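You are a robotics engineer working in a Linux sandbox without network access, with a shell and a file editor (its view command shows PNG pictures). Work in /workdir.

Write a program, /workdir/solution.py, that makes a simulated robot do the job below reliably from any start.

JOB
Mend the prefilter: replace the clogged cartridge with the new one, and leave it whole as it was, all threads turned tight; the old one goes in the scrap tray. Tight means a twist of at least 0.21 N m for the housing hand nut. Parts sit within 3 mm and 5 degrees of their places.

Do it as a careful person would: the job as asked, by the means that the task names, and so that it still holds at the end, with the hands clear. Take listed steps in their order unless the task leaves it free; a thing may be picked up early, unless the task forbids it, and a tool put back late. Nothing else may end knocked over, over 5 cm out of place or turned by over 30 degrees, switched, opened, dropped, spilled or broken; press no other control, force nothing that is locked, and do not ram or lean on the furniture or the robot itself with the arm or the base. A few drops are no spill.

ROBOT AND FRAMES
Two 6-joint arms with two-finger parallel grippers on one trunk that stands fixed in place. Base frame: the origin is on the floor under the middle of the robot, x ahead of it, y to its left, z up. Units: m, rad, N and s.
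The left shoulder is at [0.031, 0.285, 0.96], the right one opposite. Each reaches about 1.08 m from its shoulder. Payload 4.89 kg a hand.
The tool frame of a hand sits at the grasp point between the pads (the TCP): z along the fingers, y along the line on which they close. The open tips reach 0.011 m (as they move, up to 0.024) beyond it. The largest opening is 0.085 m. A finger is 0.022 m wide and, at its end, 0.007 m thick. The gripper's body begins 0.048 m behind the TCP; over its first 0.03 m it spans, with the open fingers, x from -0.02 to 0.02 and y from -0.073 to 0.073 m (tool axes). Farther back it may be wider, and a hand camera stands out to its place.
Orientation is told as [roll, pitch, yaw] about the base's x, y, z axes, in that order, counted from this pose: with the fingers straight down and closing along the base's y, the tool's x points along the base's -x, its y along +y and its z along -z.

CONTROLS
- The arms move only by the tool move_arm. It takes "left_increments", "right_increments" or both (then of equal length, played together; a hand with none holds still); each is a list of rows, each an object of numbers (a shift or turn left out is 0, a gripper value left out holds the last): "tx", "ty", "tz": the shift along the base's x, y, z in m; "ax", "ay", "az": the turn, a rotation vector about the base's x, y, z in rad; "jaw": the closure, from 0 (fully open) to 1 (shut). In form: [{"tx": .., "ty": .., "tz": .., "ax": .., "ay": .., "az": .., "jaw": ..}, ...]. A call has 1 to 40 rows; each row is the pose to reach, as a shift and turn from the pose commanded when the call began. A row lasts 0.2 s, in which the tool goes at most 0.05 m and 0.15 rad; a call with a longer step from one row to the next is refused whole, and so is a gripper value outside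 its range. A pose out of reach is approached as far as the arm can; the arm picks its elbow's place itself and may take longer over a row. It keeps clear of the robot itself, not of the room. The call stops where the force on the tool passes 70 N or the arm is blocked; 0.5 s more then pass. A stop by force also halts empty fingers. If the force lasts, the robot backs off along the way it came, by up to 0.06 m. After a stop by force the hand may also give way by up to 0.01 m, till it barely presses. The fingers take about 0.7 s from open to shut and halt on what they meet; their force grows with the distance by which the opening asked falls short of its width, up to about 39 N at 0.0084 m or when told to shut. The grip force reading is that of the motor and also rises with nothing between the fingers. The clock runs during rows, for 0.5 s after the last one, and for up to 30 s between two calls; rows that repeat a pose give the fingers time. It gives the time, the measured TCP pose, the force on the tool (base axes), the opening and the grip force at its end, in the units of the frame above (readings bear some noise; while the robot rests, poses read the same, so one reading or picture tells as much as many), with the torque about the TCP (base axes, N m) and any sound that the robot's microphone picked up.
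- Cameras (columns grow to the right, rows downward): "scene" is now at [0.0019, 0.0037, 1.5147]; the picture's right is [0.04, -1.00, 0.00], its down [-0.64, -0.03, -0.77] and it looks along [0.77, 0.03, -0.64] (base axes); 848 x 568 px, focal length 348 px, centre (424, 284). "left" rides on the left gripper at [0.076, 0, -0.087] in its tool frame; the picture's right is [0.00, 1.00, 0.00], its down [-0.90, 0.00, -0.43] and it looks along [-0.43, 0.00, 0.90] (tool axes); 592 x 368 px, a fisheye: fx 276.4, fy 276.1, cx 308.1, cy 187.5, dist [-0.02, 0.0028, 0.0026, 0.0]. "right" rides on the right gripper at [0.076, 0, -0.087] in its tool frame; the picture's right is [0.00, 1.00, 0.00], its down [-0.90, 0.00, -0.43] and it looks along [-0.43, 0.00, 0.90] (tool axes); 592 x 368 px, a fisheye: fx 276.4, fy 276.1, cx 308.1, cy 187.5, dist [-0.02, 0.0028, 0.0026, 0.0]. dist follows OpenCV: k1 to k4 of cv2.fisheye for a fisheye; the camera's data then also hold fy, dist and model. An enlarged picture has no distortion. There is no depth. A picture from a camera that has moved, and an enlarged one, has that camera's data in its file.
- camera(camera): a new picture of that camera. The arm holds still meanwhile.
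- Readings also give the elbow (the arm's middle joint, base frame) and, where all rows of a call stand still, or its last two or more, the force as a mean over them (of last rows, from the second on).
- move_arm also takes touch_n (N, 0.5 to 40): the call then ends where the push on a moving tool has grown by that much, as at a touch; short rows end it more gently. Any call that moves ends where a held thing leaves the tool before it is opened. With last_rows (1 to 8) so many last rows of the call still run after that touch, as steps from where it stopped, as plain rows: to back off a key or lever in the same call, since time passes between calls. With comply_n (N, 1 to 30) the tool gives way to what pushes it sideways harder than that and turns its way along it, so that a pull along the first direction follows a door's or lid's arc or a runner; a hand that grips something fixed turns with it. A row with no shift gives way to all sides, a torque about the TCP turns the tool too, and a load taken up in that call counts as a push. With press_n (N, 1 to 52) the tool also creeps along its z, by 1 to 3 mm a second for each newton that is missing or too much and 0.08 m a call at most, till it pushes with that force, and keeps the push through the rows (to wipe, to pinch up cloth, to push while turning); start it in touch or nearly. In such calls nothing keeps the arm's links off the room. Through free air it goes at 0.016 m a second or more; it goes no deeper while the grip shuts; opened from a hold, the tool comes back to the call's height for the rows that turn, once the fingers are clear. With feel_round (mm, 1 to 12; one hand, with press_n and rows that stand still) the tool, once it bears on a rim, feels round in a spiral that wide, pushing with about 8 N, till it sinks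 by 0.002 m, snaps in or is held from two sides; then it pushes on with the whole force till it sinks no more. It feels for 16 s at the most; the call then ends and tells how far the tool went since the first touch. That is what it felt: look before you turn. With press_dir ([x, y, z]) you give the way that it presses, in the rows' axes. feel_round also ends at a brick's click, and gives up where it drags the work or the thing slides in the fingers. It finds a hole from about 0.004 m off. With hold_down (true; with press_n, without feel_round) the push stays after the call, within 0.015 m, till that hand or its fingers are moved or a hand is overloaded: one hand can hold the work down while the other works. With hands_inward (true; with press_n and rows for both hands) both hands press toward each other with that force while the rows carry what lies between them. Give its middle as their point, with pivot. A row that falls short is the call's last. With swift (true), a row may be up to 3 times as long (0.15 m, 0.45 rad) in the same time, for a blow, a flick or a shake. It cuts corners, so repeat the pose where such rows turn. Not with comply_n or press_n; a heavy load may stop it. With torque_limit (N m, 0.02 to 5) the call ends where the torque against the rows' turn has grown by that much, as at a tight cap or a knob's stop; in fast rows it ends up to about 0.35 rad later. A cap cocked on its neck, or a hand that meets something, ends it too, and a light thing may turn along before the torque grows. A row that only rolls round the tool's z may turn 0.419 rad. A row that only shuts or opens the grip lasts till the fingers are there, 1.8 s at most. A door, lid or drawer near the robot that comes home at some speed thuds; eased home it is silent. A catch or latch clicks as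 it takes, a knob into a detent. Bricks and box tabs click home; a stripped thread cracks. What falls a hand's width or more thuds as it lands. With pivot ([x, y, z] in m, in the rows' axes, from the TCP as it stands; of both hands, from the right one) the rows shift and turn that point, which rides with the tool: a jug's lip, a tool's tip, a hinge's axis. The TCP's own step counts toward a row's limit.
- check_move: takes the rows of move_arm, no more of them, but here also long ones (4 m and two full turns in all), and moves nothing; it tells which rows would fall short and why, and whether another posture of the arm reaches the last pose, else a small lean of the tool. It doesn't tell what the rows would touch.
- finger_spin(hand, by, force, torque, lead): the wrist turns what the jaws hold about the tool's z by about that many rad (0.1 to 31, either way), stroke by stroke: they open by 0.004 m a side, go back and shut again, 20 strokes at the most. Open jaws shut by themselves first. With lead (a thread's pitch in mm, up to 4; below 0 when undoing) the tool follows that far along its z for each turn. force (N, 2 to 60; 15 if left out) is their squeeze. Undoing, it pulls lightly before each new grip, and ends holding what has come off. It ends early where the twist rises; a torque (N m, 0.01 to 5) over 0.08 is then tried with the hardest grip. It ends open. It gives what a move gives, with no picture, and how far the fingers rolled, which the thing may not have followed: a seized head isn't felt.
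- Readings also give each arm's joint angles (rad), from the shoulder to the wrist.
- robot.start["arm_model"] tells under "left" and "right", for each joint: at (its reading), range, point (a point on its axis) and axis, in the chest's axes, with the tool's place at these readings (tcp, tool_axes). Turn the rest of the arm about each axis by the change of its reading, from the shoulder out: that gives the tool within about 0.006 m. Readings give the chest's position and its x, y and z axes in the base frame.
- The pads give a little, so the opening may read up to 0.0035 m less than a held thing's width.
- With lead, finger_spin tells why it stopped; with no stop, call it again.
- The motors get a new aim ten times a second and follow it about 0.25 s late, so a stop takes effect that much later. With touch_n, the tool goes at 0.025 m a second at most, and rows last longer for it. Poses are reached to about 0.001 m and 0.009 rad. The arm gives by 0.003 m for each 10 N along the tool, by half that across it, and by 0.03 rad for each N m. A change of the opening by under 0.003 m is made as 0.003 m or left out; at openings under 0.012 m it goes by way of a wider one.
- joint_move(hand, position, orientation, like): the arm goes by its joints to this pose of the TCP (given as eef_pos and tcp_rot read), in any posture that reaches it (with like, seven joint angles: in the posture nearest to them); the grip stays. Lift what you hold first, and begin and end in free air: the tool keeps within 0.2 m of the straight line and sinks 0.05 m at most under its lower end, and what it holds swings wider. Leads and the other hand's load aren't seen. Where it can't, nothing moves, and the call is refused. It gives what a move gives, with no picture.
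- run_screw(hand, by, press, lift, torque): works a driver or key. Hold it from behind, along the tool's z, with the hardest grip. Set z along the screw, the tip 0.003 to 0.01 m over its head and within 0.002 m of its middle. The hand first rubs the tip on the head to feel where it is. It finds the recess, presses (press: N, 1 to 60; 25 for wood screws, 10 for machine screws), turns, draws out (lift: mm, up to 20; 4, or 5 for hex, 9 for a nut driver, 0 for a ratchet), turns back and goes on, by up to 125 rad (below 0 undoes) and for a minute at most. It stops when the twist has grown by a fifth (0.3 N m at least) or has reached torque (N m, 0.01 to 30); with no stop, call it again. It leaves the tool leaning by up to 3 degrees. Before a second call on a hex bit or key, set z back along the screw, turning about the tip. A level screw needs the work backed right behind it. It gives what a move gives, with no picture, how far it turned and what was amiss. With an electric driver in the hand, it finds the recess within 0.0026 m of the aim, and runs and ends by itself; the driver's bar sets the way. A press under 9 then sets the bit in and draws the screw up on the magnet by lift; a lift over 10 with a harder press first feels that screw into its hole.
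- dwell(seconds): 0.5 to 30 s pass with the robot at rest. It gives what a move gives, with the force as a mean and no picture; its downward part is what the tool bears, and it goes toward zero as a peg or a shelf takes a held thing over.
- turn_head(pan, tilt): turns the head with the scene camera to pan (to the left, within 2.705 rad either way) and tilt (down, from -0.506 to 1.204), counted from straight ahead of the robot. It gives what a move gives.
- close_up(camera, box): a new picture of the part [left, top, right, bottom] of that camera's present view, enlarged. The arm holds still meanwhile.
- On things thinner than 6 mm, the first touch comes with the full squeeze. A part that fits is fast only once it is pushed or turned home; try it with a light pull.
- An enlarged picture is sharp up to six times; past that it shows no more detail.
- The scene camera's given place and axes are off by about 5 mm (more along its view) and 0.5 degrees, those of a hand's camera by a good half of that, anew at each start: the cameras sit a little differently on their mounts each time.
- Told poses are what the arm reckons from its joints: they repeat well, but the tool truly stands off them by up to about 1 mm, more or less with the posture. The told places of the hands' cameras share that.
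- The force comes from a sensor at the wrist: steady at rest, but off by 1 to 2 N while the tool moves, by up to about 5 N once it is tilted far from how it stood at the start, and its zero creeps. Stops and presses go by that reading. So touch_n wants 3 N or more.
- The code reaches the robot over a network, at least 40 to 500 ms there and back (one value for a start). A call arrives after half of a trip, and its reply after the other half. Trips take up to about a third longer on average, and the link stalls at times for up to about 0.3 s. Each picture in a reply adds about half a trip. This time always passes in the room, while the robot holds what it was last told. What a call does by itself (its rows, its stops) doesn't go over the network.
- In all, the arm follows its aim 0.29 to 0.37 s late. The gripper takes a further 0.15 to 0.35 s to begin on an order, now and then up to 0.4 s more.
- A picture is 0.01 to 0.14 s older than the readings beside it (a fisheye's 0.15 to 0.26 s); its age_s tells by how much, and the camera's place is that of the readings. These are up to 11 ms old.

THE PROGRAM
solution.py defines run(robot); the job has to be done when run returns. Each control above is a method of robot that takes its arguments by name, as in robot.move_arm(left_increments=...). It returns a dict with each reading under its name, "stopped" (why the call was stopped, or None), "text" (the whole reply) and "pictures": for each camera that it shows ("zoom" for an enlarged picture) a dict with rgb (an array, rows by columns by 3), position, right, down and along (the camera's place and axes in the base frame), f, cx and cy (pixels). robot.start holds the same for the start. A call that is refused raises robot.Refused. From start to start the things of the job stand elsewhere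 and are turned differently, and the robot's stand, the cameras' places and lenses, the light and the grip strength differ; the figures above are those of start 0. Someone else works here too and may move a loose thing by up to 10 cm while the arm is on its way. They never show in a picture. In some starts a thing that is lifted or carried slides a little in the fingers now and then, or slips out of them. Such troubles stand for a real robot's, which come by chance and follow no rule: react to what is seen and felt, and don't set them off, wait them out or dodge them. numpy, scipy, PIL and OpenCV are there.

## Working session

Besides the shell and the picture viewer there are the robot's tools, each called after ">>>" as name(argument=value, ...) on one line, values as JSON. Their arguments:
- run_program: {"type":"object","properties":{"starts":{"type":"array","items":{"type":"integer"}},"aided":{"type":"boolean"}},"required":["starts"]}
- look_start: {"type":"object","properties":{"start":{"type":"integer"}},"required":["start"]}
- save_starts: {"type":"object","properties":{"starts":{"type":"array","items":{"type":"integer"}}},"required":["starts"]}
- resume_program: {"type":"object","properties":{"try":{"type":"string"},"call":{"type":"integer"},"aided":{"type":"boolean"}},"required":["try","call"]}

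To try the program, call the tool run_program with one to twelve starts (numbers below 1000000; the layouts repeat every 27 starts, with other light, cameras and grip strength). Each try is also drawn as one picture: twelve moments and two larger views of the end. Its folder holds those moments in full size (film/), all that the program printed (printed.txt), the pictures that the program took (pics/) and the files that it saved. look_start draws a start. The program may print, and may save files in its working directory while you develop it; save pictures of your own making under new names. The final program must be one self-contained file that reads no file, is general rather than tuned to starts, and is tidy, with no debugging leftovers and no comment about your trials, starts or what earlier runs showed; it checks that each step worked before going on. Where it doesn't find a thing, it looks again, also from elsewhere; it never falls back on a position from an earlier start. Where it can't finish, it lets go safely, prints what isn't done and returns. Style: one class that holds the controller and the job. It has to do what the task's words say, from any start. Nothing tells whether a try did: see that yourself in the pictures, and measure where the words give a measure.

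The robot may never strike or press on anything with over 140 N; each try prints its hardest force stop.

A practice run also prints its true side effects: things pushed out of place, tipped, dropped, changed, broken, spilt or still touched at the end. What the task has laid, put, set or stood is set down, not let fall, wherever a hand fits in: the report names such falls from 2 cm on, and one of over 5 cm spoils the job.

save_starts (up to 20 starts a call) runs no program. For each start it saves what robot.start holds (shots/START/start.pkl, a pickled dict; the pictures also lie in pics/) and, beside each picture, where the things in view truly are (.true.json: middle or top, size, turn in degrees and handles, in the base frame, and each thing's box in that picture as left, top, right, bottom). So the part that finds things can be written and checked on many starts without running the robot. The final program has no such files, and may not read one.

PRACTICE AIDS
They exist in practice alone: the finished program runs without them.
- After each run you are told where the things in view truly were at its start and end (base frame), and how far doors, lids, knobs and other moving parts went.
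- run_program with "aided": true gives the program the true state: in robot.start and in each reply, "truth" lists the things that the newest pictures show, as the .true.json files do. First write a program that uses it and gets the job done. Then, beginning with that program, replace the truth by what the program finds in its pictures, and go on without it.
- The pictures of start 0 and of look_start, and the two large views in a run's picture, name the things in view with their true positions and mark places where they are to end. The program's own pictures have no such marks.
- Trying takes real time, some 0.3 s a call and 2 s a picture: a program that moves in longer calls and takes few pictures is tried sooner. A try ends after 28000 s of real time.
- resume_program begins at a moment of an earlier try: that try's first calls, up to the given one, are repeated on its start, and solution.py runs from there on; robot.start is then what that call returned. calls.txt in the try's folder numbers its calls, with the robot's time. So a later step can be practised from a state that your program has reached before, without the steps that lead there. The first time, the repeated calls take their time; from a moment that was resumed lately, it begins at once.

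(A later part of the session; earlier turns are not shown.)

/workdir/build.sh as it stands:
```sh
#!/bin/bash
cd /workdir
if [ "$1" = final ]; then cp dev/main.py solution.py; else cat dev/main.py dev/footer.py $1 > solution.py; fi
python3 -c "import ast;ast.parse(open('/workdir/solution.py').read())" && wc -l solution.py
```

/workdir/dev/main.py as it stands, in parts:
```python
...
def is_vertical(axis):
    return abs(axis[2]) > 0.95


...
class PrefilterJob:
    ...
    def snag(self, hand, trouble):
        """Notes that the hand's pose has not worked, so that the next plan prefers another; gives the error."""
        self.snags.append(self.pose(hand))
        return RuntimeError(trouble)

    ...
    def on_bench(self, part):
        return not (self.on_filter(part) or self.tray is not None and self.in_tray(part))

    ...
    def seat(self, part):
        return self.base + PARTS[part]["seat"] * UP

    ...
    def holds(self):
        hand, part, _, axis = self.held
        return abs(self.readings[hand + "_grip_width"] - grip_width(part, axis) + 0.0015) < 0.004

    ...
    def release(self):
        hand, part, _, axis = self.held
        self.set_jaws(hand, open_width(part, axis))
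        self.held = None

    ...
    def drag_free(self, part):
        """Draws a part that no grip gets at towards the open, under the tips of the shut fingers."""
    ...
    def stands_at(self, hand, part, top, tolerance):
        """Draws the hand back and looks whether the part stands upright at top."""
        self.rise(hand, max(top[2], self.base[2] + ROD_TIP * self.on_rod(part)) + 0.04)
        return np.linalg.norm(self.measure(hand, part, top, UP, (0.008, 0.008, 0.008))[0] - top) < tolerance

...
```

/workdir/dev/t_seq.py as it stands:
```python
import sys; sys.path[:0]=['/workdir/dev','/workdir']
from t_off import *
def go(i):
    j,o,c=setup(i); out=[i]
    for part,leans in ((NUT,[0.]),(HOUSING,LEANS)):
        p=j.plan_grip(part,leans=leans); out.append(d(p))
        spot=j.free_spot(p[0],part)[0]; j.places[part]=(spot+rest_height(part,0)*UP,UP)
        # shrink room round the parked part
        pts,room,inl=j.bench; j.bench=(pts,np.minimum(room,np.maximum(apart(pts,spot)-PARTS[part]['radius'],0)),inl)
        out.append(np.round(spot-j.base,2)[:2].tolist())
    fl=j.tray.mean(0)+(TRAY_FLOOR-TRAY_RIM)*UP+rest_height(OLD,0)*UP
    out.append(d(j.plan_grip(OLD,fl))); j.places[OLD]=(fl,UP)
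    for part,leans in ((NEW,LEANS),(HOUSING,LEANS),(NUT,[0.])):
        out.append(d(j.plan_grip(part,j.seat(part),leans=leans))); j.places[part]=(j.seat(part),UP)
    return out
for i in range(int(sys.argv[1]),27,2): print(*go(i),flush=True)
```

```bash
cd /workdir && sed -n 860,1319p dev/main.py
```

```text
            line = np.polyval(siegelslopes(feet[:, 0], feet[:, 1]), feet[:, 1])
            self.leaflet = np.c_[line, feet[:, 1:]][feet[:, 0] < line + 0.04]

    def in_sight(self, hand, view, points):
        """Which points lie well inside a hand's picture, and not behind its own fingers."""
        position, frame = self.pose(hand)
        balls = finger_balls(self.readings[hand + "_grip_width"])
        rays = unit(points - view["position"])
        gaps = np.linalg.norm(np.cross(rays[:, None], position + balls[:, :3] @ frame.T - view["position"]), axis=-1)
        return (gaps > balls[:, 3] + 0.003).all(1) & (rays @ view["along"] > 0.55)

    def floors(self, camera, view, part):
        """Points of the bench, of the tray's floor and of the housing's top where the part may be seen."""
        points, _, inland = self.bench
        points = points[(inland > 0.015) & (apart(points, self.base) < 0.55)]
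        if camera in HANDS:
            points = points[self.in_sight(camera, view, points)]
        ring = points[:, None] + (PARTS[part]["radius"] + 0.008) * BEARINGS[::5]
        red = self.shows(view, "red", ring).mean(1)
        points[red > 0.3] += TRAY_FLOOR * UP
        possible = (self.shows(view, "bench", ring).mean(1) + red > 0.2) & (apart(points, self.base) > 0.05)
        for other, (top, _) in self.places.items():
            if other != part:
                possible &= apart(points, top) > 0.03
        for foot in self.leaflet:
            possible &= (points[:, 0] < foot[0] - 0.008) | (np.abs(points[:, 1] - foot[1]) > 0.01)
        lid = self.seat(HOUSING) + np.vstack([radius * BEARINGS for radius in (0.017, 0.02, 0.023, 0.026)])
        return np.vstack([points[possible], lid]) if part == NUT and self.on_rod(HOUSING) else points[possible]

    def search_bench(self, camera, view, part, sought=True):
        """Finds by colour where a part may rest, and takes a close look there; gives its pose or None."""
        spec = PARTS[part]
        floors = self.floors(camera, view, part)
        sights = []
        for tilt in spec["tilts"]:
            axes = np.sin(tilt) * BEARINGS[::3] + np.cos(tilt) * UP
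            axes, swing = (axes[:1], 0.0) if is_vertical(axes[0]) else (axes, np.pi)
            middles = floors + (rest_height(part, tilt) - 0.5 * spec["body"] * np.cos(tilt)) * UP
            middles = middles[self.shows(view, spec["colour"], middles) > 0.3]
            for _ in range(3):
                if not len(middles):
                    break
                guess, axis, score = self.match(view, part, middles[:, None] + 0.5 * spec["body"] * axes, axes, 0.0025)
                if score < 0.3:
                    break
                middles = middles[apart(middles, guess - 0.5 * spec["body"] * axis) > 0.02]
                spans = (0.014, 0.012, 0.0) if swing else (0.026, 0.016, 0.0)
                top, axis, quality = self.inspect(camera, part, guess, axis, spans, (0.0, 0.0, swing))
                score = self.match(view, part, top, axis, 0.0025)[2]
                merit = quality + 0.3 * score
                doubts = sum(apart(top, place) < 0.006 for place in self.missed[part])
                if quality > GOOD_FIT and score > 0.25 and merit > 0.7 and doubts < (2 if camera in HANDS else 1):
                    sights.append((merit - 0.01 * tilt, top, axis))
                    break
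            if tilt == 0 and part not in self.upset and (sights or not sought):
                break
        return max(sights, key=lambda sight: sight[0])[1:] if sights else None

    def search_rod(self, camera, view, part):
        """Looks for a part on the rod, where it may hang higher than its seat; gives its pose or None."""
        swings = self.wobble(part, UP)
        spans = (0.0, 0.005 + 0.02 * swings[0], 0.024)
        top, axis, quality = self.inspect(camera, part, self.seat(part) + 0.02 * UP, UP, spans, swings)
        return (top, axis) if quality > GOOD_FIT else None

    def search_askew(self, camera, part):
        """Looks for a fallen part that has caught on the rod's tip at any angle; gives its pose or None."""
        spec, tip = PARTS[part], self.base + ROD_TIP * UP
        radius, half = spec["radius"], 0.5 * spec["body"]
        view = self.close_look(camera, part, tip + half * UP, UP, 1.5 * radius)
        middles = grid(tip, radius * np.array([1.2, 1.2, 0.5]), radius / 9).reshape(-1, 1, 3)
        ring = 0.8 * min(radius, half) * BEARINGS[::5, :2] @ [view["right"], view["down"]]
        middles = middles[self.shows(view, spec["colour"], middles + ring).mean(1) > 0.7]
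        if not len(middles):
            return None
        axes = np.vstack([np.sin(tilt) * BEARINGS[::2] + np.cos(tilt) * UP for tilt in np.arange(0.2, 1.5, 0.15)])
        top, axis, quality = self.fit(view, part, middles + half * axes, axes, np.diag([0.01] * 3 + [0.1] * 3))
        return (top, axis) if quality > 1.1 * GOOD_FIT else None

    def wobble(self, part, axis):
        """How far a part may be turned from the pose in which it is expected."""
        if not is_vertical(axis):
            return 0.0, 0.0, 0.25
        return (0.18, 0.18, 0.0) if part in self.upset and self.on_filter(part) else (0.0, 0.0, 0.0)

    def overview(self):
        return self.look("scene", grid(self.base, (0.27, 0.54, 0.0), 0.27))

    def viewpoints(self):
        """Pictures of the bench from one place after another: the head first, then the hands."""
        self.rest()
        view = self.overview()
        self.map_bench(view)
        self.find_tray(view)
        yield "scene", view
        for hand in HANDS:
            for side in (0.28, 0.1):
                self.travel(hand, self.base + [-0.12, side * OUTWARD[hand], 0.28], attitude(0.0, 0.12))
                view = self.look(hand)
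                if self.tray is None:
                    self.find_tray(view)
                yield hand, view
            self.rest()

    def survey(self, part):
        """Looks over the bench with the hands aside, notes where the loose parts are, and finds the part."""
        rod_first = self.on_rod(part) and not self.missed[part]
        first, second = (self.search_rod, self.search_bench)[::1 if rod_first else -1]
        for camera, view in self.viewpoints():
            pose = first(camera, view, part) or second(camera, view, part)
            if not pose and part in self.upset:
                pose = self.search_askew(camera, part)
            if pose:
                self.places[part] = pose
            for other in PARTS:
                if camera == "scene" and other != part and not self.on_rod(other):
                    sight = self.search_bench(camera, view, other, sought=False)
                    if sight:
                        self.places[other] = sight
            if pose and self.tray is not None:
                self.rest()
                return
        # The part may lie where another one was last seen, so the places on the bench are forgotten too.
        self.places = {other: pose for other, pose in self.places.items() if other != part and not self.on_bench(other)}
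        raise RuntimeError(f"the {part if self.tray is not None else 'scrap tray'} is not to be seen")

    # ------------------------------------------------------------------ the thread

    def plumb(self, hand, roll):
        """Tool axes straight down over the rod, with the last joint at this roll."""
        frame = attitude(0.0, 0.0)
        return attitude(roll - self.wrist(hand, self.base, frame)[1], 0.0)

    def sweep(self, hand, angle, climb, first=(), last=(), **options):
        """Rolls the plumb tool about its own axis while it climbs; tells whether it was stopped."""
        count = int(abs(angle) / 0.4) + 1
        steps = np.outer([*np.arange(1, count + 1) / count, 1.0], [0, 0, climb, 0, 0, angle])
        return self.play(hand, [*steps, *(steps[-1] + [0, 0, lift, 0, 0, 0] for lift in last)], first, **options)

    def roll_to(self, hand, roll, first=()):
        self.sweep(hand, roll - self.wrist(hand, *self.pose(hand))[1], 0.0, first)

    def regrip(self, hand, roll, top):
        """Opens, winds the wrist back to roll and shuts on the nut again, whose top is at this height."""
        self.roll_to(hand, roll, first=[{"jaw": 0.48}])
        aim = grip_point(NUT, np.r_[self.base[:2], top], UP, attitude(0.0, 0.0), PARTS[NUT]["grip"])
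        if np.linalg.norm(self.pose(hand)[0] - aim) > 0.0007:
            self.go(hand, aim, self.plumb(hand, roll))
        self.set_jaws(hand, 0.0)
        if not 0.026 < self.readings[hand + "_grip_width"] < 0.036:
            raise RuntimeError("the fingers miss the nut")

    def unscrew(self, hand, top):
        """Undoes the nut stroke by stroke until a light pull lifts it."""
        lead = PITCH * STROKE / (2 * np.pi)
        for _ in range(12):
            self.regrip(hand, -STROKE / 2, top)
            slack = self.readings[hand + "_contact_force"][2]
            start = self.pose(hand)[0][2]
            if self.sweep(hand, STROKE, lead, last=[0.002] * 3):
                raise RuntimeError("the nut does not turn")
            top = min(top + lead, self.seat(NUT)[2] + THREAD_LENGTH)
            pull = slack - self.readings[hand + "_contact_force"][2]
            if pull < 2.5 and self.pose(hand)[0][2] - start > lead + 0.001:
                if self.feel_to(hand, self.pose(hand)[0] + 0.014 * UP, 6.0) < 0.004:
                    return
        raise RuntimeError("the nut does not come off")

    def screw_down(self, hand, top):
        """Runs the nut down its thread with long sweeps, and tightens it with short, careful strokes."""
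        lead = PITCH * STROKE / (2 * np.pi)
        while top > self.seat(NUT)[2] + 0.003:
            self.regrip(hand, STROKE / 2, top)
            starting = top > self.seat(NUT)[2] + THREAD_LENGTH - 0.003
            if self.sweep(hand, -STROKE, -lead - 0.001 * starting, torque_limit=0.12):
                break
            top -= lead
        self.regrip(hand, 1.5, top)
        if not any(self.tighten(hand, 12.0) and self.tighten(hand, 1.5) for _ in range(4)):
            raise RuntimeError("the nut does not come tight")

    def tighten(self, hand, angle):
        reply = self.call("finger_spin", hand=hand, by=angle, lead=PITCH * 1000, torque=TWIST)
        return "rose to the torque" in (reply["stopped"] or "")

    # ------------------------------------------------------------------ handling parts

    def hover(self, hand, part, position, frame):
        """Stops the open hand over a position, clear of the part, and measures the part from there."""
        top, axis = self.places[part]
        aloft = self.on_filter(part)
        height = max(extent(part, top, axis)[1], self.base[2] + ROD_TIP * aloft) + 0.04
        self.set_jaws(hand, open_width(part, frame.T @ axis))
        self.travel(hand, position, frame)
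        self.descend(hand, np.r_[position[:2], height])
        spans = (0.01, 0.01, 0.01) if aloft else (0.016, 0.016, 0.003)
        return self.measure(hand, part, top, axis, spans, self.wobble(part, axis))

    def approach(self, part, plan):
        """Brings an open hand round the part, looking again on the way; gives the hand."""
        if not plan:
            raise RuntimeError(f"no grip gets at the {part}")
        hand, frame, depth = plan
        top, axis = self.places[part]
        seen, turned = self.hover(hand, part, grip_point(part, top, axis, frame, depth), frame)
        if not is_vertical(axis):
            frame = Rotation.from_rotvec(np.angle(complex(*turned[:2]) / complex(*axis[:2])) * UP).as_matrix() @ frame
        position = grip_point(part, seen, turned, frame, depth)
        self.go(hand, np.r_[position[:2], self.pose(hand)[0][2]], frame, within=0.002)
        self.descend(hand, position)
        swings = np.minimum(self.wobble(part, axis), 0.05)
        top, axis = self.measure(hand, part, seen, turned, (0.006, 0.006, 0.002), swings, 0.8 * GOOD_FIT)
        if apart(top, self.base) < 0.002:
            top[:2] = self.base[:2]
        self.places[part] = (top, axis)
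        self.go(hand, grip_point(part, top, axis, frame, depth), frame, within=0.0007)
        return hand

    def descend(self, hand, position):
        if self.pose(hand)[0][2] > position[2] + 0.003 and self.feel_to(hand, position, 5.0) > 0.004:
            raise self.snag(hand, f"the {hand} hand meets something on its way down")

    def lift(self, hand, part):
        """Takes the part that the open hand stands round, and lifts it clear."""
        top, axis = self.places[part]
        position, frame = self.pose(hand)
        point, axis = frame.T @ (top - position), frame.T @ axis
        axis = unit(axis * ([0, 1, 0] if by_ends(axis) else [1, 0, 1]))  # the fingers square it and centre it
        point[1] = axis[1] * PARTS[part]["height"] / 2
        hold = (hand, part, point, axis)
        if part == NUT and self.on_rod(NUT):
            self.unscrew(hand, top[2])
            self.held = hold
        else:
            self.set_jaws(hand, 0.0)
            self.held = hold
            if not self.holds():
                self.release()
                raise self.snag(hand, f"the fingers do not shut cleanly on the {part}")
            short = self.feel_to(hand, position + BERTH * UP, 20.0)
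            if short > 0.006 and self.readings[hand + "_contact_force"][2] < -8.0:
                self.release()
                raise self.snag(hand, f"the {part} is stuck")
        self.rise(hand, self.least_height(position, frame, self.obstacles(part, passing=True)))
        self.check_hold()
        self.missed[part].clear()

    def carry(self, top, gap, tilt=0.0):
        """Carries the held part until it hangs gap short of its place; the housing goes back as it was turned."""
        hand, part, point, axis = self.held
        self.places[part] = (top, UP)
        yaw = yaw_of(self.pose(hand)[1])
        as_found = yaw - self.swivel if part == HOUSING and part not in self.upset and self.on_rod(part) else None
        _, position, frame = self.stance(hand, part, (point, axis), top, tilt, self.obstacles(part), as_found)
        if position is None:
            raise RuntimeError(f"the {hand} hand cannot take the {part} to its place")
        if part == HOUSING:
            self.swivel += yaw_of(frame) - yaw
        self.places[part] = (position + frame @ point, frame @ axis)
        for pose in (*self.wide_turn(hand, position, frame), (position + gap * UP, frame)):
            self.skim(hand, *pose)
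        self.descend(hand, position + gap * UP)

    def line_up(self, gap, within=0.003):
        """Measures the hold and sets the part square over its place; gives the tool's position for that place."""
        self.inspect_hold()
        hand, part, point, axis = self.held
        top, wanted = self.places[part]
        frame = self.pose(hand)[1]
        frame = Rotation.from_rotvec(np.cross(frame @ axis, wanted)).as_matrix() @ frame
        self.go(hand, top - frame @ point + gap * UP, frame, within=within)
        return top - frame @ point

    def release(self):
        hand, part, _, axis = self.held
        self.set_jaws(hand, open_width(part, axis))
        self.held = None

    def set_down(self, floor, tilt=0.0):
        """Brings the held part to rest on a point of the bench or of the tray."""
        hand, part = self.held[:2]
        self.carry(floor + rest_height(part, tilt) * UP, SLIDE, tilt)
        if abs(self.feel_to(hand, self.line_up(0.02) - 0.012 * UP, 4.0) - 0.012) > 0.005:
            raise RuntimeError(f"the {part} does not come to rest where it should")
        self.check_hold()
        self.release()

    def park(self, tilt=0.0):
        self.set_down(self.free_spot(*self.held[:2])[0], tilt)

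    def stand_up(self, part):
        """Moves a fallen or far part to a free spot, as nearly upright as one grip can bring it."""
        for tilt in PARTS[part]["tilts"]:
            plan = self.plan_grip(part, tilt=tilt)
            if plan or tilt == resting_tilt(part, self.places[part][1]):
                break
        if plan:
            self.lift(self.approach(part, plan), part)
            self.park(tilt)
        else:
            self.drag_free(part)

    def drag_free(self, part):
        """Draws a part that no grip gets at towards the open, under the tips of the shut fingers."""
        top, axis = self.places[part]
        things = self.obstacles(part)
        ends = top - np.outer([0.0, 0.5, 1.0], PARTS[part]["body"] * axis)
        crest = np.r_[ends[1, :2], extent(part, top, axis)[1]]
        drawn = ends + np.multiply.outer([0.3 * DRAG, DRAG], BEARINGS)[:, :, None]
        room = (apart(drawn[..., None, :], things[:, :3]) - things[:, 3]).min((2, 3))
        spot = self.free_spot(self.nearer_hand(), part)[0]
        way = BEARINGS[np.argmax(np.minimum(room, 0.05).sum(0) + 0.005 * BEARINGS @ unit(spot - crest))]
        frames = itertools.starmap(attitude, itertools.product(YAWS, LEANS))
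        poses = [(abs(way @ frame[:, 1]), crest - FINGER_TIP * frame[:, 2], frame) for frame in frames]
        plans = {hand: self.best_pose(hand, part, poses, 0.0, things) for hand in HANDS}
        hand = min(HANDS, key=lambda name: plans[name][0])
        _, position, frame = plans[hand]
        if position is None:
            self.missed[part].append(top)
            raise RuntimeError(f"the {part} is out of reach")
        position = position + (self.hover(hand, part, position, frame)[0] - top) * [1, 1, 0] - 0.003 * way
        self.set_jaws(hand, 0.0)
        self.go(hand, position + 0.012 * UP, frame)
        self.feel_to(hand, position - 0.006 * UP, 3.0)
        self.play(hand, np.linspace(np.zeros(6), np.r_[DRAG * way, 0, 0, 0], 16), press_n=3, press_dir=[0, 0, -1])
        self.upset.add(part)

    def slide_on(self):
        """Lowers the held part over the rod; where it catches, it is lined up anew and then feels for the hole."""
        hand, part = self.held[:2]
        top = self.seat(part) + THREAD_LENGTH * (part == NUT) * UP
        gap = self.base[2] + ROD_TIP + 0.012 + PARTS[part]["height"] - top[2]
        self.carry(top, gap + slide_room(part) - 0.01)
        for caught in range(4):
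            position = self.line_up(gap, 0.003 if caught else 0.001)
            if self.feel_to(hand, position - 0.004 * UP, 5.0) > 0.0065 and caught:
                self.play(hand, np.zeros((3, 6)), press_n=8, feel_round=4, press_dir=[0, 0, -1])
            gap = self.pose(hand)[0][2] - position[2] + 0.004
            if gap < 0.0065:
                break
        else:
            raise RuntimeError(f"the {part} does not go over the rod")
        self.check_hold()
        if part != NUT:
            self.feel_to(hand, self.pose(hand)[0] - 0.006 * UP, 12.0)
        self.release()

    def put_away(self):
        """Puts the held part down on a free spot or, failing that, right where it is."""
        hand, part, _, axis = self.held
        tilt = resting_tilt(part, self.pose(hand)[1] @ axis)
        for tries_left in (2, 1, 0):
            if not self.held or self.readings[hand + "_grip_width"] < 0.015:
                break
            try:
                if tries_left:
                    self.map_bench(self.overview())
                    return self.park(tilt)
                self.feel_to(hand, np.r_[self.pose(hand)[0][:2], self.base[2] + FINGER_TIP], 4.0)
            except RuntimeError as trouble:
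                print(f"Could not yet put the {part} down: {trouble}")
        self.upset.add(part)
        self.held = None

    def let_go(self):
        if self.held:
            self.put_away()
        for hand in HANDS:
            if self.readings[hand + "_finger_force"] > 5:
                self.set_jaws(hand, self.readings[hand + "_grip_width"] + 0.016)

    # ------------------------------------------------------------------ the job

    def stands_at(self, hand, part, top, tolerance):
        """Draws the hand back and looks whether the part stands upright at top."""
        self.rise(hand, max(top[2], self.base[2] + ROD_TIP * self.on_rod(part)) + 0.04)
        return np.linalg.norm(self.measure(hand, part, top, UP, (0.008, 0.008, 0.008))[0] - top) < tolerance

    def take_off(self, part):
        self.survey(part)
        if self.on_rod(part):
            hand = self.approach(part, self.plan_grip(part, leans=[0.0] if part == NUT else LEANS))
            self.lift(hand, part)
            self.park()
            return self.stands_at(hand, part, self.places[part][0], 0.008)
        if not self.on_bench(part):
            self.stand_up(part)
            self.survey(part)
        return self.on_bench(part)

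    def scrap(self, part):
        self.survey(part)
        if self.in_tray(part):
            return True
        floor, tilt = self.tray.mean(0) + (TRAY_FLOOR - TRAY_RIM) * UP, resting_tilt(part, self.places[part][1])
        plan = self.plan_grip(part, floor + rest_height(part, tilt) * UP, tilt)
        if plan:
            self.lift(self.approach(part, plan), part)
            self.set_down(floor, tilt)
        else:
            self.stand_up(part)
        self.survey(part)
        return self.in_tray(part)

    def put_on(self, part):
        for _ in range(5):
            self.survey(part)
            upright = resting_tilt(part, self.places[part][1]) == 0
            plan = upright and self.plan_grip(part, self.seat(part), leans=[0.0] if part == NUT else LEANS)
            if plan:
                break
            self.stand_up(part)
        hand = self.approach(part, plan)
        over_seat = self.places[part][0][2] - self.seat(part)[2]
        threaded = part == NUT and self.on_rod(NUT) and over_seat < THREAD_LENGTH + 0.002
        if not threaded:
            self.lift(hand, part)
            self.slide_on()
        if part == NUT:
            self.screw_down(hand, self.places[NUT][0][2])
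        return self.stands_at(hand, part, self.seat(part), 0.0025)

    def run(self):
        """Takes the steps in order; a failed one ends the job, unless it has only lost a part that had to come off."""
        steps = [
            ("find the filter", self.find_filter),
            ("check the second hand's camera", self.calibrate_other_hand),
            ("undo the hand nut and put it aside", self.take_off, NUT),
            ("put the housing aside", self.take_off, HOUSING),
            ("put the clogged cartridge in the scrap tray", self.scrap, OLD),
            ("fit the new cartridge", self.put_on, NEW),
            ("put the housing back", self.put_on, HOUSING),
            ("screw the hand nut tight", self.put_on, NUT),
        ]
        undone, blocked = [], False
        for name, step, *part in steps:
            if blocked or not self.attempt(name, step, *part):
                undone.append(name)
                lost = step in (self.take_off, self.scrap) and part[0] in self.upset and not self.on_filter(*part)
                blocked = blocked or not lost
        self.attempt("take the hands clear", lambda: self.rest() or True)
        if undone:
            print("Not done:", "; ".join(undone))

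    def attempt(self, name, step, *arguments):
        self.snags.clear()
        for _ in range(ATTEMPTS):
            try:
                self.let_go()
                if step(*arguments):
                    print("Done:", name)
                    return True
                print(f"Could not yet {name}: the check afterwards failed")
            except (RuntimeError, self.robot.Refused) as trouble:
                print(f"Could not yet {name}: {trouble}")
        return False


def run(robot):
    PrefilterJob(robot).run()
```

```bash
cd /workdir && python3 - <<'EOF'
p='dev/main.py'
s=open(p).read()
old='''            if not self.holds():
                self.release()
                raise self.snag(hand, f"the fingers do not shut cleanly on the {part}")
'''
new='''            if not self.holds():
                trouble = self.snag(hand, f"the fingers do not shut cleanly on the {part}")
                self.release()
                if self.on_bench(part) and not is_vertical(self.places[part][1]):
                    self.drag_free(part)
                raise trouble
'''
assert old in s
s=s.replace(old,new)
old='''        else:
            raise RuntimeError(f"the {part} does not go over the rod")
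'''
new='''        else:
            self.upset.add(part)
            raise RuntimeError(f"the {part} does not go over the rod")
'''
assert old in s
s=s.replace(old,new)
old="return self.stands_at(hand, part, self.seat(part), 0.0025)"
assert old in s
s=s.replace(old,"return self.stands_at(hand, part, self.seat(part), 0.003)")
open(p,'w').write(s)
EOF
cp dev/main.py dev/main_v16.py; awk 'length>120' dev/main.py | wc -l; (timeout 500 python3 dev/t_seq.py 0 2>&1 | tail -8); ./build.sh final; grep -nE "open\(|truth|pickle|imwrite|\.save" solution.py
```

```text
0
12 ('r', 0.31, -0.0) [0.05, -0.13] ('r', 0.31, -0.0) [0.04, -0.3] ('l', -0.42, 0.08) ('r', -0.31, -0.0) ('r', -0.1, -0.0) ('r', 0.1, -0.0)
14 ('r', 0.21, -0.0) [0.07, -0.13] ('r', 0.21, -0.0) [0.04, -0.22] ('r', 0.21, 0.08) ('r', 0.1, -0.0) ('r', -0.1, -0.0) ('r', 0.1, -0.0)
16 ('r', 0.31, -0.0) [0.05, -0.12] ('r', 0.31, -0.0) [0.06, -0.3] ('l', -0.42, 0.08) ('r', 0.1, -0.0) ('r', -0.1, -0.0) ('r', 0.1, -0.0)
18 ('r', 0.31, -0.0) [0.02, -0.16] ('r', 0.31, 0.08) [0.04, -0.36] ('l', -0.42, 0.16) ('r', -0.0, -0.0) ('r', -0.21, 0.08) ('r', 0.1, -0.0)
20 ('r', 0.31, -0.0) [0.0, -0.26] ('r', 0.31, 0.08) [0.04, -0.34] ('l', -0.42, 0.16) ('r', 0.1, -0.0) ('r', -0.1, 0.08) ('r', -0.0, -0.0)
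22 ('r', 0.31, -0.0) [0.04, -0.14] ('r', 0.31, -0.0) [0.11, -0.2] ('l', -0.42, -0.0) ('r', 0.31, -0.0) ('r', -0.0, -0.0) ('r', 0.1, -0.0)
24 ('r', 0.31, -0.0) [0.04, -0.24] ('r', 0.31, -0.0) [0.08, -0.32] ('l', -0.42, -0.0) ('r', 0.21, -0.0) ('r', -0.1, -0.0) ('r', -0.0, -0.0)
26 ('r', 0.31, -0.0) [0.03, -0.15] ('r', 0.31, -0.0) [0.02, -0.35] ('l', -0.42, -0.0) ('r', 0.21, -0.0) ('r', -0.1, -0.0) ('r', 0.21, -0.0)
1323 solution.py
```

>>> run_program(starts=[208,209,210,211,212,213,214,215,216,217,218,219], aided=false)

```text
start 208: the program ran to its end; ended at 599 s after 234 calls; force stops 0; side effects: none; picture: runs/056_start208/film.png
truly, at the start (base frame, m): new cartridge middle [0.793, -0.267, 0.772], turned -146.0 degrees; filter housing middle [0.8, -0.11, 0.813], turned -90.0 degrees; housing hand nut middle [0.8, -0.11, 0.861], turned -90.0 degrees; scrap tray inside top [0.743, 0.115, 0.744], turned 7.0 degrees; scrap tray middle [0.743, 0.115, 0.755], turned -83.0 degrees
truly, at the end (base frame, m): new cartridge middle [0.8, -0.11, 0.806], turned -133.0 degrees; filter housing middle [0.801, -0.11, 0.813], turned -90.0 degrees; housing hand nut middle [0.8, -0.11, 0.861], turned 110.0 degrees; clogged cartridge middle [0.747, 0.116, 0.776], turned -73.0 degrees; scrap tray inside top [0.743, 0.115, 0.744], turned 7.0 degrees
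Done: find the filter
Done: check the second hand's camera
Done: undo the hand nut and put it aside
Done: put the housing aside
Done: put the clogged cartridge in the scrap tray
Done: fit the new cartridge
Done: put the housing back
Done: screw the hand nut tight
Done: take the hands clear

start 209: the program ran to its end; ended at 577 s after 242 calls; force stops 0; side effects: none; picture: runs/056_start209/film.png
truly, at the start (base frame, m): new cartridge middle [0.843, -0.211, 0.772], turned -149.0 degrees; filter housing middle [0.85, -0.06, 0.813], turned -90.0 degrees; housing hand nut middle [0.85, -0.06, 0.861], turned -90.0 degrees; scrap tray inside top [0.838, 0.134, 0.744], turned -21.0 degrees
truly, at the end (base frame, m): new cartridge middle [0.85, -0.06, 0.806], turned -138.0 degrees; filter housing middle [0.85, -0.06, 0.813], turned -90.0 degrees; housing hand nut middle [0.85, -0.06, 0.861], turned 113.0 degrees; clogged cartridge middle [0.842, 0.135, 0.776], turned -78.0 degrees; scrap tray inside top [0.838, 0.134, 0.744], turned -21.0 degrees
Done: find the filter
Done: check the second hand's camera
Done: undo the hand nut and put it aside
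Done: put the housing aside
Done: put the clogged cartridge in the scrap tray
Done: fit the new cartridge
Could not yet put the housing back: the right camera does not find the housing where it should be
Done: put the housing back
Done: screw the hand nut tight
Done: take the hands clear

start 210: the program ran to its end; ended at 654 s after 232 calls; force stops 0; side effects: none; picture: runs/056_start210/film.png
truly, at the start (base frame, m): new cartridge middle [0.887, -0.226, 0.772], turned -26.0 degrees; filter housing middle [0.85, 0.04, 0.813], turned -90.0 degrees; housing hand nut middle [0.85, 0.04, 0.861], turned -90.0 degrees; scrap tray inside top [0.795, 0.281, 0.744], turned 7.0 degrees; scrap tray middle [0.795, 0.281, 0.755], turned -83.0 degrees
truly, at the end (base frame, m): new cartridge middle [0.85, 0.04, 0.806], turned -9.0 degrees; filter housing middle [0.85, 0.04, 0.813], turned -91.0 degrees; housing hand nut middle [0.85, 0.04, 0.861], turned 104.0 degrees; clogged cartridge middle [0.799, 0.282, 0.776], turned -72.0 degrees; scrap tray inside top [0.795, 0.281, 0.744], turned 7.0 degrees
Done: find the filter
Done: check the second hand's camera
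Done: undo the hand nut and put it aside
Done: put the housing aside
Done: put the clogged cartridge in the scrap tray
Done: fit the new cartridge
Done: put the housing back
Done: screw the hand nut tight
Done: take the hands clear

start 211: the program ran to its end; ended at 526 s after 229 calls; force stops 0; side effects: none; picture: runs/056_start211/film.png
truly, at the start (base frame, m): new cartridge middle [0.883, -0.163, 0.772], turned 112.0 degrees; filter housing middle [0.75, -0.06, 0.813], turned -90.0 degrees; housing hand nut middle [0.75, -0.06, 0.861], turned -90.0 degrees; scrap tray inside top [0.757, 0.188, 0.744], turned 18.0 degrees; scrap tray middle [0.757, 0.188, 0.755], turned -72.0 degrees
truly, at the end (base frame, m): new cartridge middle [0.75, -0.06, 0.806], turned 126.0 degrees; filter housing middle [0.75, -0.059, 0.813], turned -85.0 degrees; housing hand nut middle [0.75, -0.06, 0.861], turned 108.0 degrees; clogged cartridge middle [0.762, 0.188, 0.776], turned -76.0 degrees; scrap tray inside top [0.757, 0.188, 0.744], turned 18.0 degrees
Done: find the filter
Done: check the second hand's camera
Done: undo the hand nut and put it aside
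Done: put the housing aside
Done: put the clogged cartridge in the scrap tray
Done: fit the new cartridge
Done: put the housing back
Done: screw the hand nut tight
Done: take the hands clear

start 212: the program ran to its end; ended at 577 s after 232 calls; force stops 0; side effects: none; picture: runs/056_start212/film.png
truly, at the start (base frame, m): new cartridge middle [0.792, -0.212, 0.772], turned -87.0 degrees; filter housing middle [0.85, -0.06, 0.813], turned -90.0 degrees; housing hand nut middle [0.85, -0.06, 0.861], turned -90.0 degrees; scrap tray inside top [0.8, 0.13, 0.744], turned -12.0 degrees; scrap tray middle [0.8, 0.13, 0.755], turned -102.0 degrees
truly, at the end (base frame, m): new cartridge middle [0.85, -0.06, 0.806], turned -76.0 degrees; filter housing middle [0.85, -0.06, 0.813], turned -90.0 degrees; housing hand nut middle [0.85, -0.06, 0.861], turned 110.0 degrees; clogged cartridge middle [0.805, 0.132, 0.776], turned -79.0 degrees; scrap tray inside top [0.8, 0.13, 0.744], turned -12.0 degrees
Done: find the filter
Done: check the second hand's camera
Done: undo the hand nut and put it aside
Done: put the housing aside
Done: put the clogged cartridge in the scrap tray
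Done: fit the new cartridge
Done: put the housing back
Done: screw the hand nut tight
Done: take the hands clear

start 213: the program ran to its end; ended at 654 s after 235 calls; force stops 0; side effects: none; picture: runs/056_start213/film.png
truly, at the start (base frame, m): new cartridge middle [0.817, -0.151, 0.772], turned 129.0 degrees; filter housing middle [0.8, -0.01, 0.813], turned -90.0 degrees; housing hand nut middle [0.8, -0.01, 0.861], turned -90.0 degrees; scrap tray inside top [0.773, 0.22, 0.744], turned -27.0 degrees; scrap tray middle [0.773, 0.22, 0.755], turned -117.0 degrees
truly, at the end (base frame, m): new cartridge middle [0.8, -0.01, 0.806], turned 134.0 degrees; filter housing middle [0.8, -0.009, 0.813], turned -89.0 degrees; housing hand nut middle [0.8, -0.01, 0.861], turned 135.0 degrees; clogged cartridge middle [0.779, 0.223, 0.776], turned -73.0 degrees; scrap tray inside top [0.773, 0.22, 0.744], turned -27.0 degrees
Done: find the filter
Done: check the second hand's camera
Done: undo the hand nut and put it aside
Done: put the housing aside
Done: put the clogged cartridge in the scrap tray
Done: fit the new cartridge
Done: put the housing back
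Done: screw the hand nut tight
Done: take the hands clear

start 214: the program ran to its end; ended at 613 s after 238 calls; force stops 0; side effects: none; picture: runs/056_start214/film.png
truly, at the start (base frame, m): new cartridge middle [0.75, -0.132, 0.772], turned 149.0 degrees; filter housing middle [0.85, 0.04, 0.813], turned -90.0 degrees; housing hand nut middle [0.85, 0.04, 0.861], turned -90.0 degrees; scrap tray inside top [0.826, 0.295, 0.744], turned -8.0 degrees
truly, at the end (base frame, m): new cartridge middle [0.85, 0.04, 0.806], turned 162.0 degrees; filter housing middle [0.851, 0.04, 0.813], turned -91.0 degrees; housing hand nut middle [0.85, 0.04, 0.861], turned 64.0 degrees; clogged cartridge middle [0.826, 0.297, 0.776], turned -72.0 degrees; scrap tray inside top [0.826, 0.295, 0.744], turned -8.0 degrees
Done: find the filter
Done: check the second hand's camera
Done: undo the hand nut and put it aside
Done: put the housing aside
Done: put the clogged cartridge in the scrap tray
Done: fit the new cartridge
Done: put the housing back
Could not yet screw the hand nut tight: the left camera does not find the hand nut where it should be
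Done: screw the hand nut tight
Done: take the hands clear

start 215: the program ran to its end; ended at 566 s after 236 calls; force stops 0; side effects: none; picture: runs/056_start215/film.png
truly, at the start (base frame, m): new cartridge middle [0.853, -0.264, 0.772], turned 118.0 degrees; filter housing middle [0.8, -0.01, 0.813], turned -90.0 degrees; housing hand nut middle [0.8, -0.01, 0.861], turned -90.0 degrees; scrap tray inside top [0.798, 0.176, 0.744], turned 7.0 degrees; scrap tray middle [0.798, 0.176, 0.755], turned -83.0 degrees
truly, at the end (base frame, m): new cartridge middle [0.8, -0.01, 0.806], turned 112.0 degrees; filter housing middle [0.8, -0.01, 0.813], turned -89.0 degrees; housing hand nut middle [0.8, -0.01, 0.861], turned 105.0 degrees; clogged cartridge middle [0.8, 0.176, 0.776], turned -73.0 degrees; scrap tray inside top [0.798, 0.176, 0.744], turned 7.0 degrees
Done: find the filter
Done: check the second hand's camera
Done: undo the hand nut and put it aside
Done: put the housing aside
Done: put the clogged cartridge in the scrap tray
Done: fit the new cartridge
Done: put the housing back
Done: screw the hand nut tight
Done: take the hands clear

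start 216: the program ran to its end; ended at 561 s after 234 calls; force stops 0; side effects: none; picture: runs/056_start216/film.png
truly, at the start (base frame, m): new cartridge middle [0.877, -0.168, 0.772], turned 56.0 degrees; filter housing middle [0.85, -0.01, 0.813], turned -90.0 degrees; housing hand nut middle [0.85, -0.01, 0.861], turned -90.0 degrees; scrap tray inside top [0.829, 0.178, 0.744], turned -6.0 degrees; scrap tray middle [0.829, 0.178, 0.755], turned -96.0 degrees
truly, at the end (base frame, m): new cartridge middle [0.85, -0.01, 0.806], turned 68.0 degrees; filter housing middle [0.851, -0.01, 0.813], turned -89.0 degrees; housing hand nut middle [0.85, -0.01, 0.861], turned 128.0 degrees; clogged cartridge middle [0.834, 0.181, 0.776], turned -79.0 degrees; scrap tray inside top [0.829, 0.178, 0.744], turned -6.0 degrees
Done: find the filter
Done: check the second hand's camera
Done: undo the hand nut and put it aside
Done: put the housing aside
Done: put the clogged cartridge in the scrap tray
Done: fit the new cartridge
Done: put the housing back
Done: screw the hand nut tight
Done: take the hands clear

start 217: the program ran to its end; ended at 646 s after 279 calls; force stops 0; side effects: none; picture: runs/056_start217/film.png
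truly, at the start (base frame, m): new cartridge middle [0.739, 0.08, 0.772], turned -155.0 degrees; filter housing middle [0.8, -0.01, 0.813], turned -90.0 degrees; housing hand nut middle [0.8, -0.01, 0.861], turned -90.0 degrees; scrap tray inside top [0.806, 0.257, 0.744], turned 12.0 degrees
truly, at the end (base frame, m): new cartridge middle [0.8, -0.01, 0.806], turned -168.0 degrees; filter housing middle [0.8, -0.009, 0.813], turned -84.0 degrees; housing hand nut middle [0.8, -0.01, 0.861], turned 104.0 degrees; clogged cartridge middle [0.809, 0.259, 0.776], turned -68.0 degrees; scrap tray inside top [0.806, 0.257, 0.744], turned 12.0 degrees
Done: find the filter
Done: check the second hand's camera
Done: undo the hand nut and put it aside
Could not yet put the housing aside: the housing has slipped out of the fingers
Done: put the housing aside
Done: put the clogged cartridge in the scrap tray
Could not yet fit the new cartridge: the right camera does not find the new cartridge where it should be
Done: fit the new cartridge
Done: put the housing back
Done: screw the hand nut tight
Done: take the hands clear

start 218: the program ran to its end; ended at 591 s after 251 calls; force stops 0; side effects: none; picture: runs/056_start218/film.png
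truly, at the start (base frame, m): new cartridge middle [0.928, -0.109, 0.772], turned -105.0 degrees; filter housing middle [0.85, 0.09, 0.813], turned -90.0 degrees; housing hand nut middle [0.85, 0.09, 0.861], turned -90.0 degrees; scrap tray inside top [0.933, 0.272, 0.744], turned -4.0 degrees
truly, at the end (base frame, m): new cartridge middle [0.85, 0.09, 0.806], turned -96.0 degrees; filter housing middle [0.85, 0.09, 0.813], turned -90.0 degrees; housing hand nut middle [0.85, 0.09, 0.861], turned 55.0 degrees; clogged cartridge middle [0.937, 0.271, 0.776], turned -78.0 degrees; scrap tray inside top [0.933, 0.272, 0.744], turned -4.0 degrees
Done: find the filter
Done: check the second hand's camera
Done: undo the hand nut and put it aside
Done: put the housing aside
Done: put the clogged cartridge in the scrap tray
Could not yet fit the new cartridge: the right camera does not find the new cartridge where it should be
Done: fit the new cartridge
Done: put the housing back
Done: screw the hand nut tight
Done: take the hands clear

start 219: the program ran to its end; ended at 772 s after 303 calls; force stops 0; side effects: none; picture: runs/056_start219/film.png
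truly, at the start (base frame, m): new cartridge middle [0.747, -0.111, 0.772], turned -158.0 degrees; filter housing middle [0.85, -0.06, 0.813], turned -90.0 degrees; housing hand nut middle [0.85, -0.06, 0.861], turned -90.0 degrees; scrap tray inside top [0.853, 0.174, 0.744], turned 21.0 degrees; scrap tray middle [0.853, 0.174, 0.755], turned -69.0 degrees
truly, at the end (base frame, m): new cartridge middle [0.85, -0.06, 0.806], turned -38.0 degrees; filter housing middle [0.85, -0.06, 0.813], turned -90.0 degrees; housing hand nut middle [0.85, -0.06, 0.861], turned 107.0 degrees; clogged cartridge middle [0.858, 0.175, 0.776], turned -73.0 degrees; scrap tray inside top [0.853, 0.174, 0.744], turned 21.0 degrees
Done: find the filter
Done: check the second hand's camera
Done: undo the hand nut and put it aside
Done: put the housing aside
Done: put the clogged cartridge in the scrap tray
Could not yet fit the new cartridge: the new cartridge has slipped out of the fingers
Done: fit the new cartridge
Could not yet put the housing back: the right camera does not find the housing where it should be
Done: put the housing back
Done: screw the hand nut tight
Done: take the hands clear
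```

View /workdir/runs/056_start219/film.png

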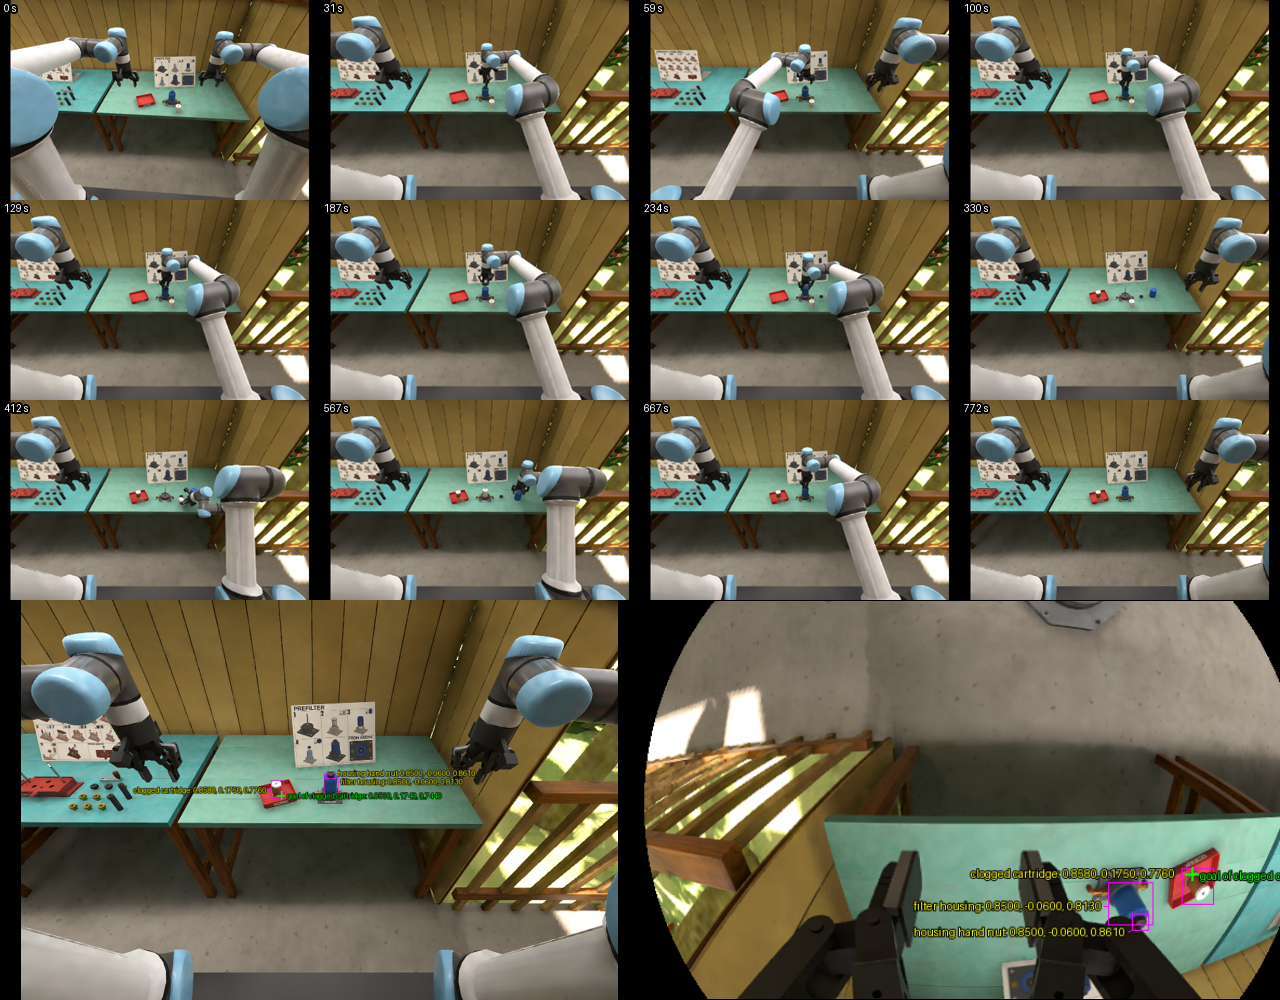

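```bash
cd /workdir; ls runs/056_start219; for s in 208 217 219; do echo == $s; grep -n "finger_spin" runs/056_start$s/calls.txt | cut -c1-260; done; cmp solution.py dev/main.py && echo same
```

```text
calls.txt
film
film.png
pics
printed.txt
solution.py
== 208
229:229 577.4 s finger_spin
230:230 590.6 s finger_spin
== 217
274:274 625.9 s finger_spin
275:275 638.4 s finger_spin
== 219
298:298 750.3 s finger_spin
299:299 763.0 s finger_spin
same
```

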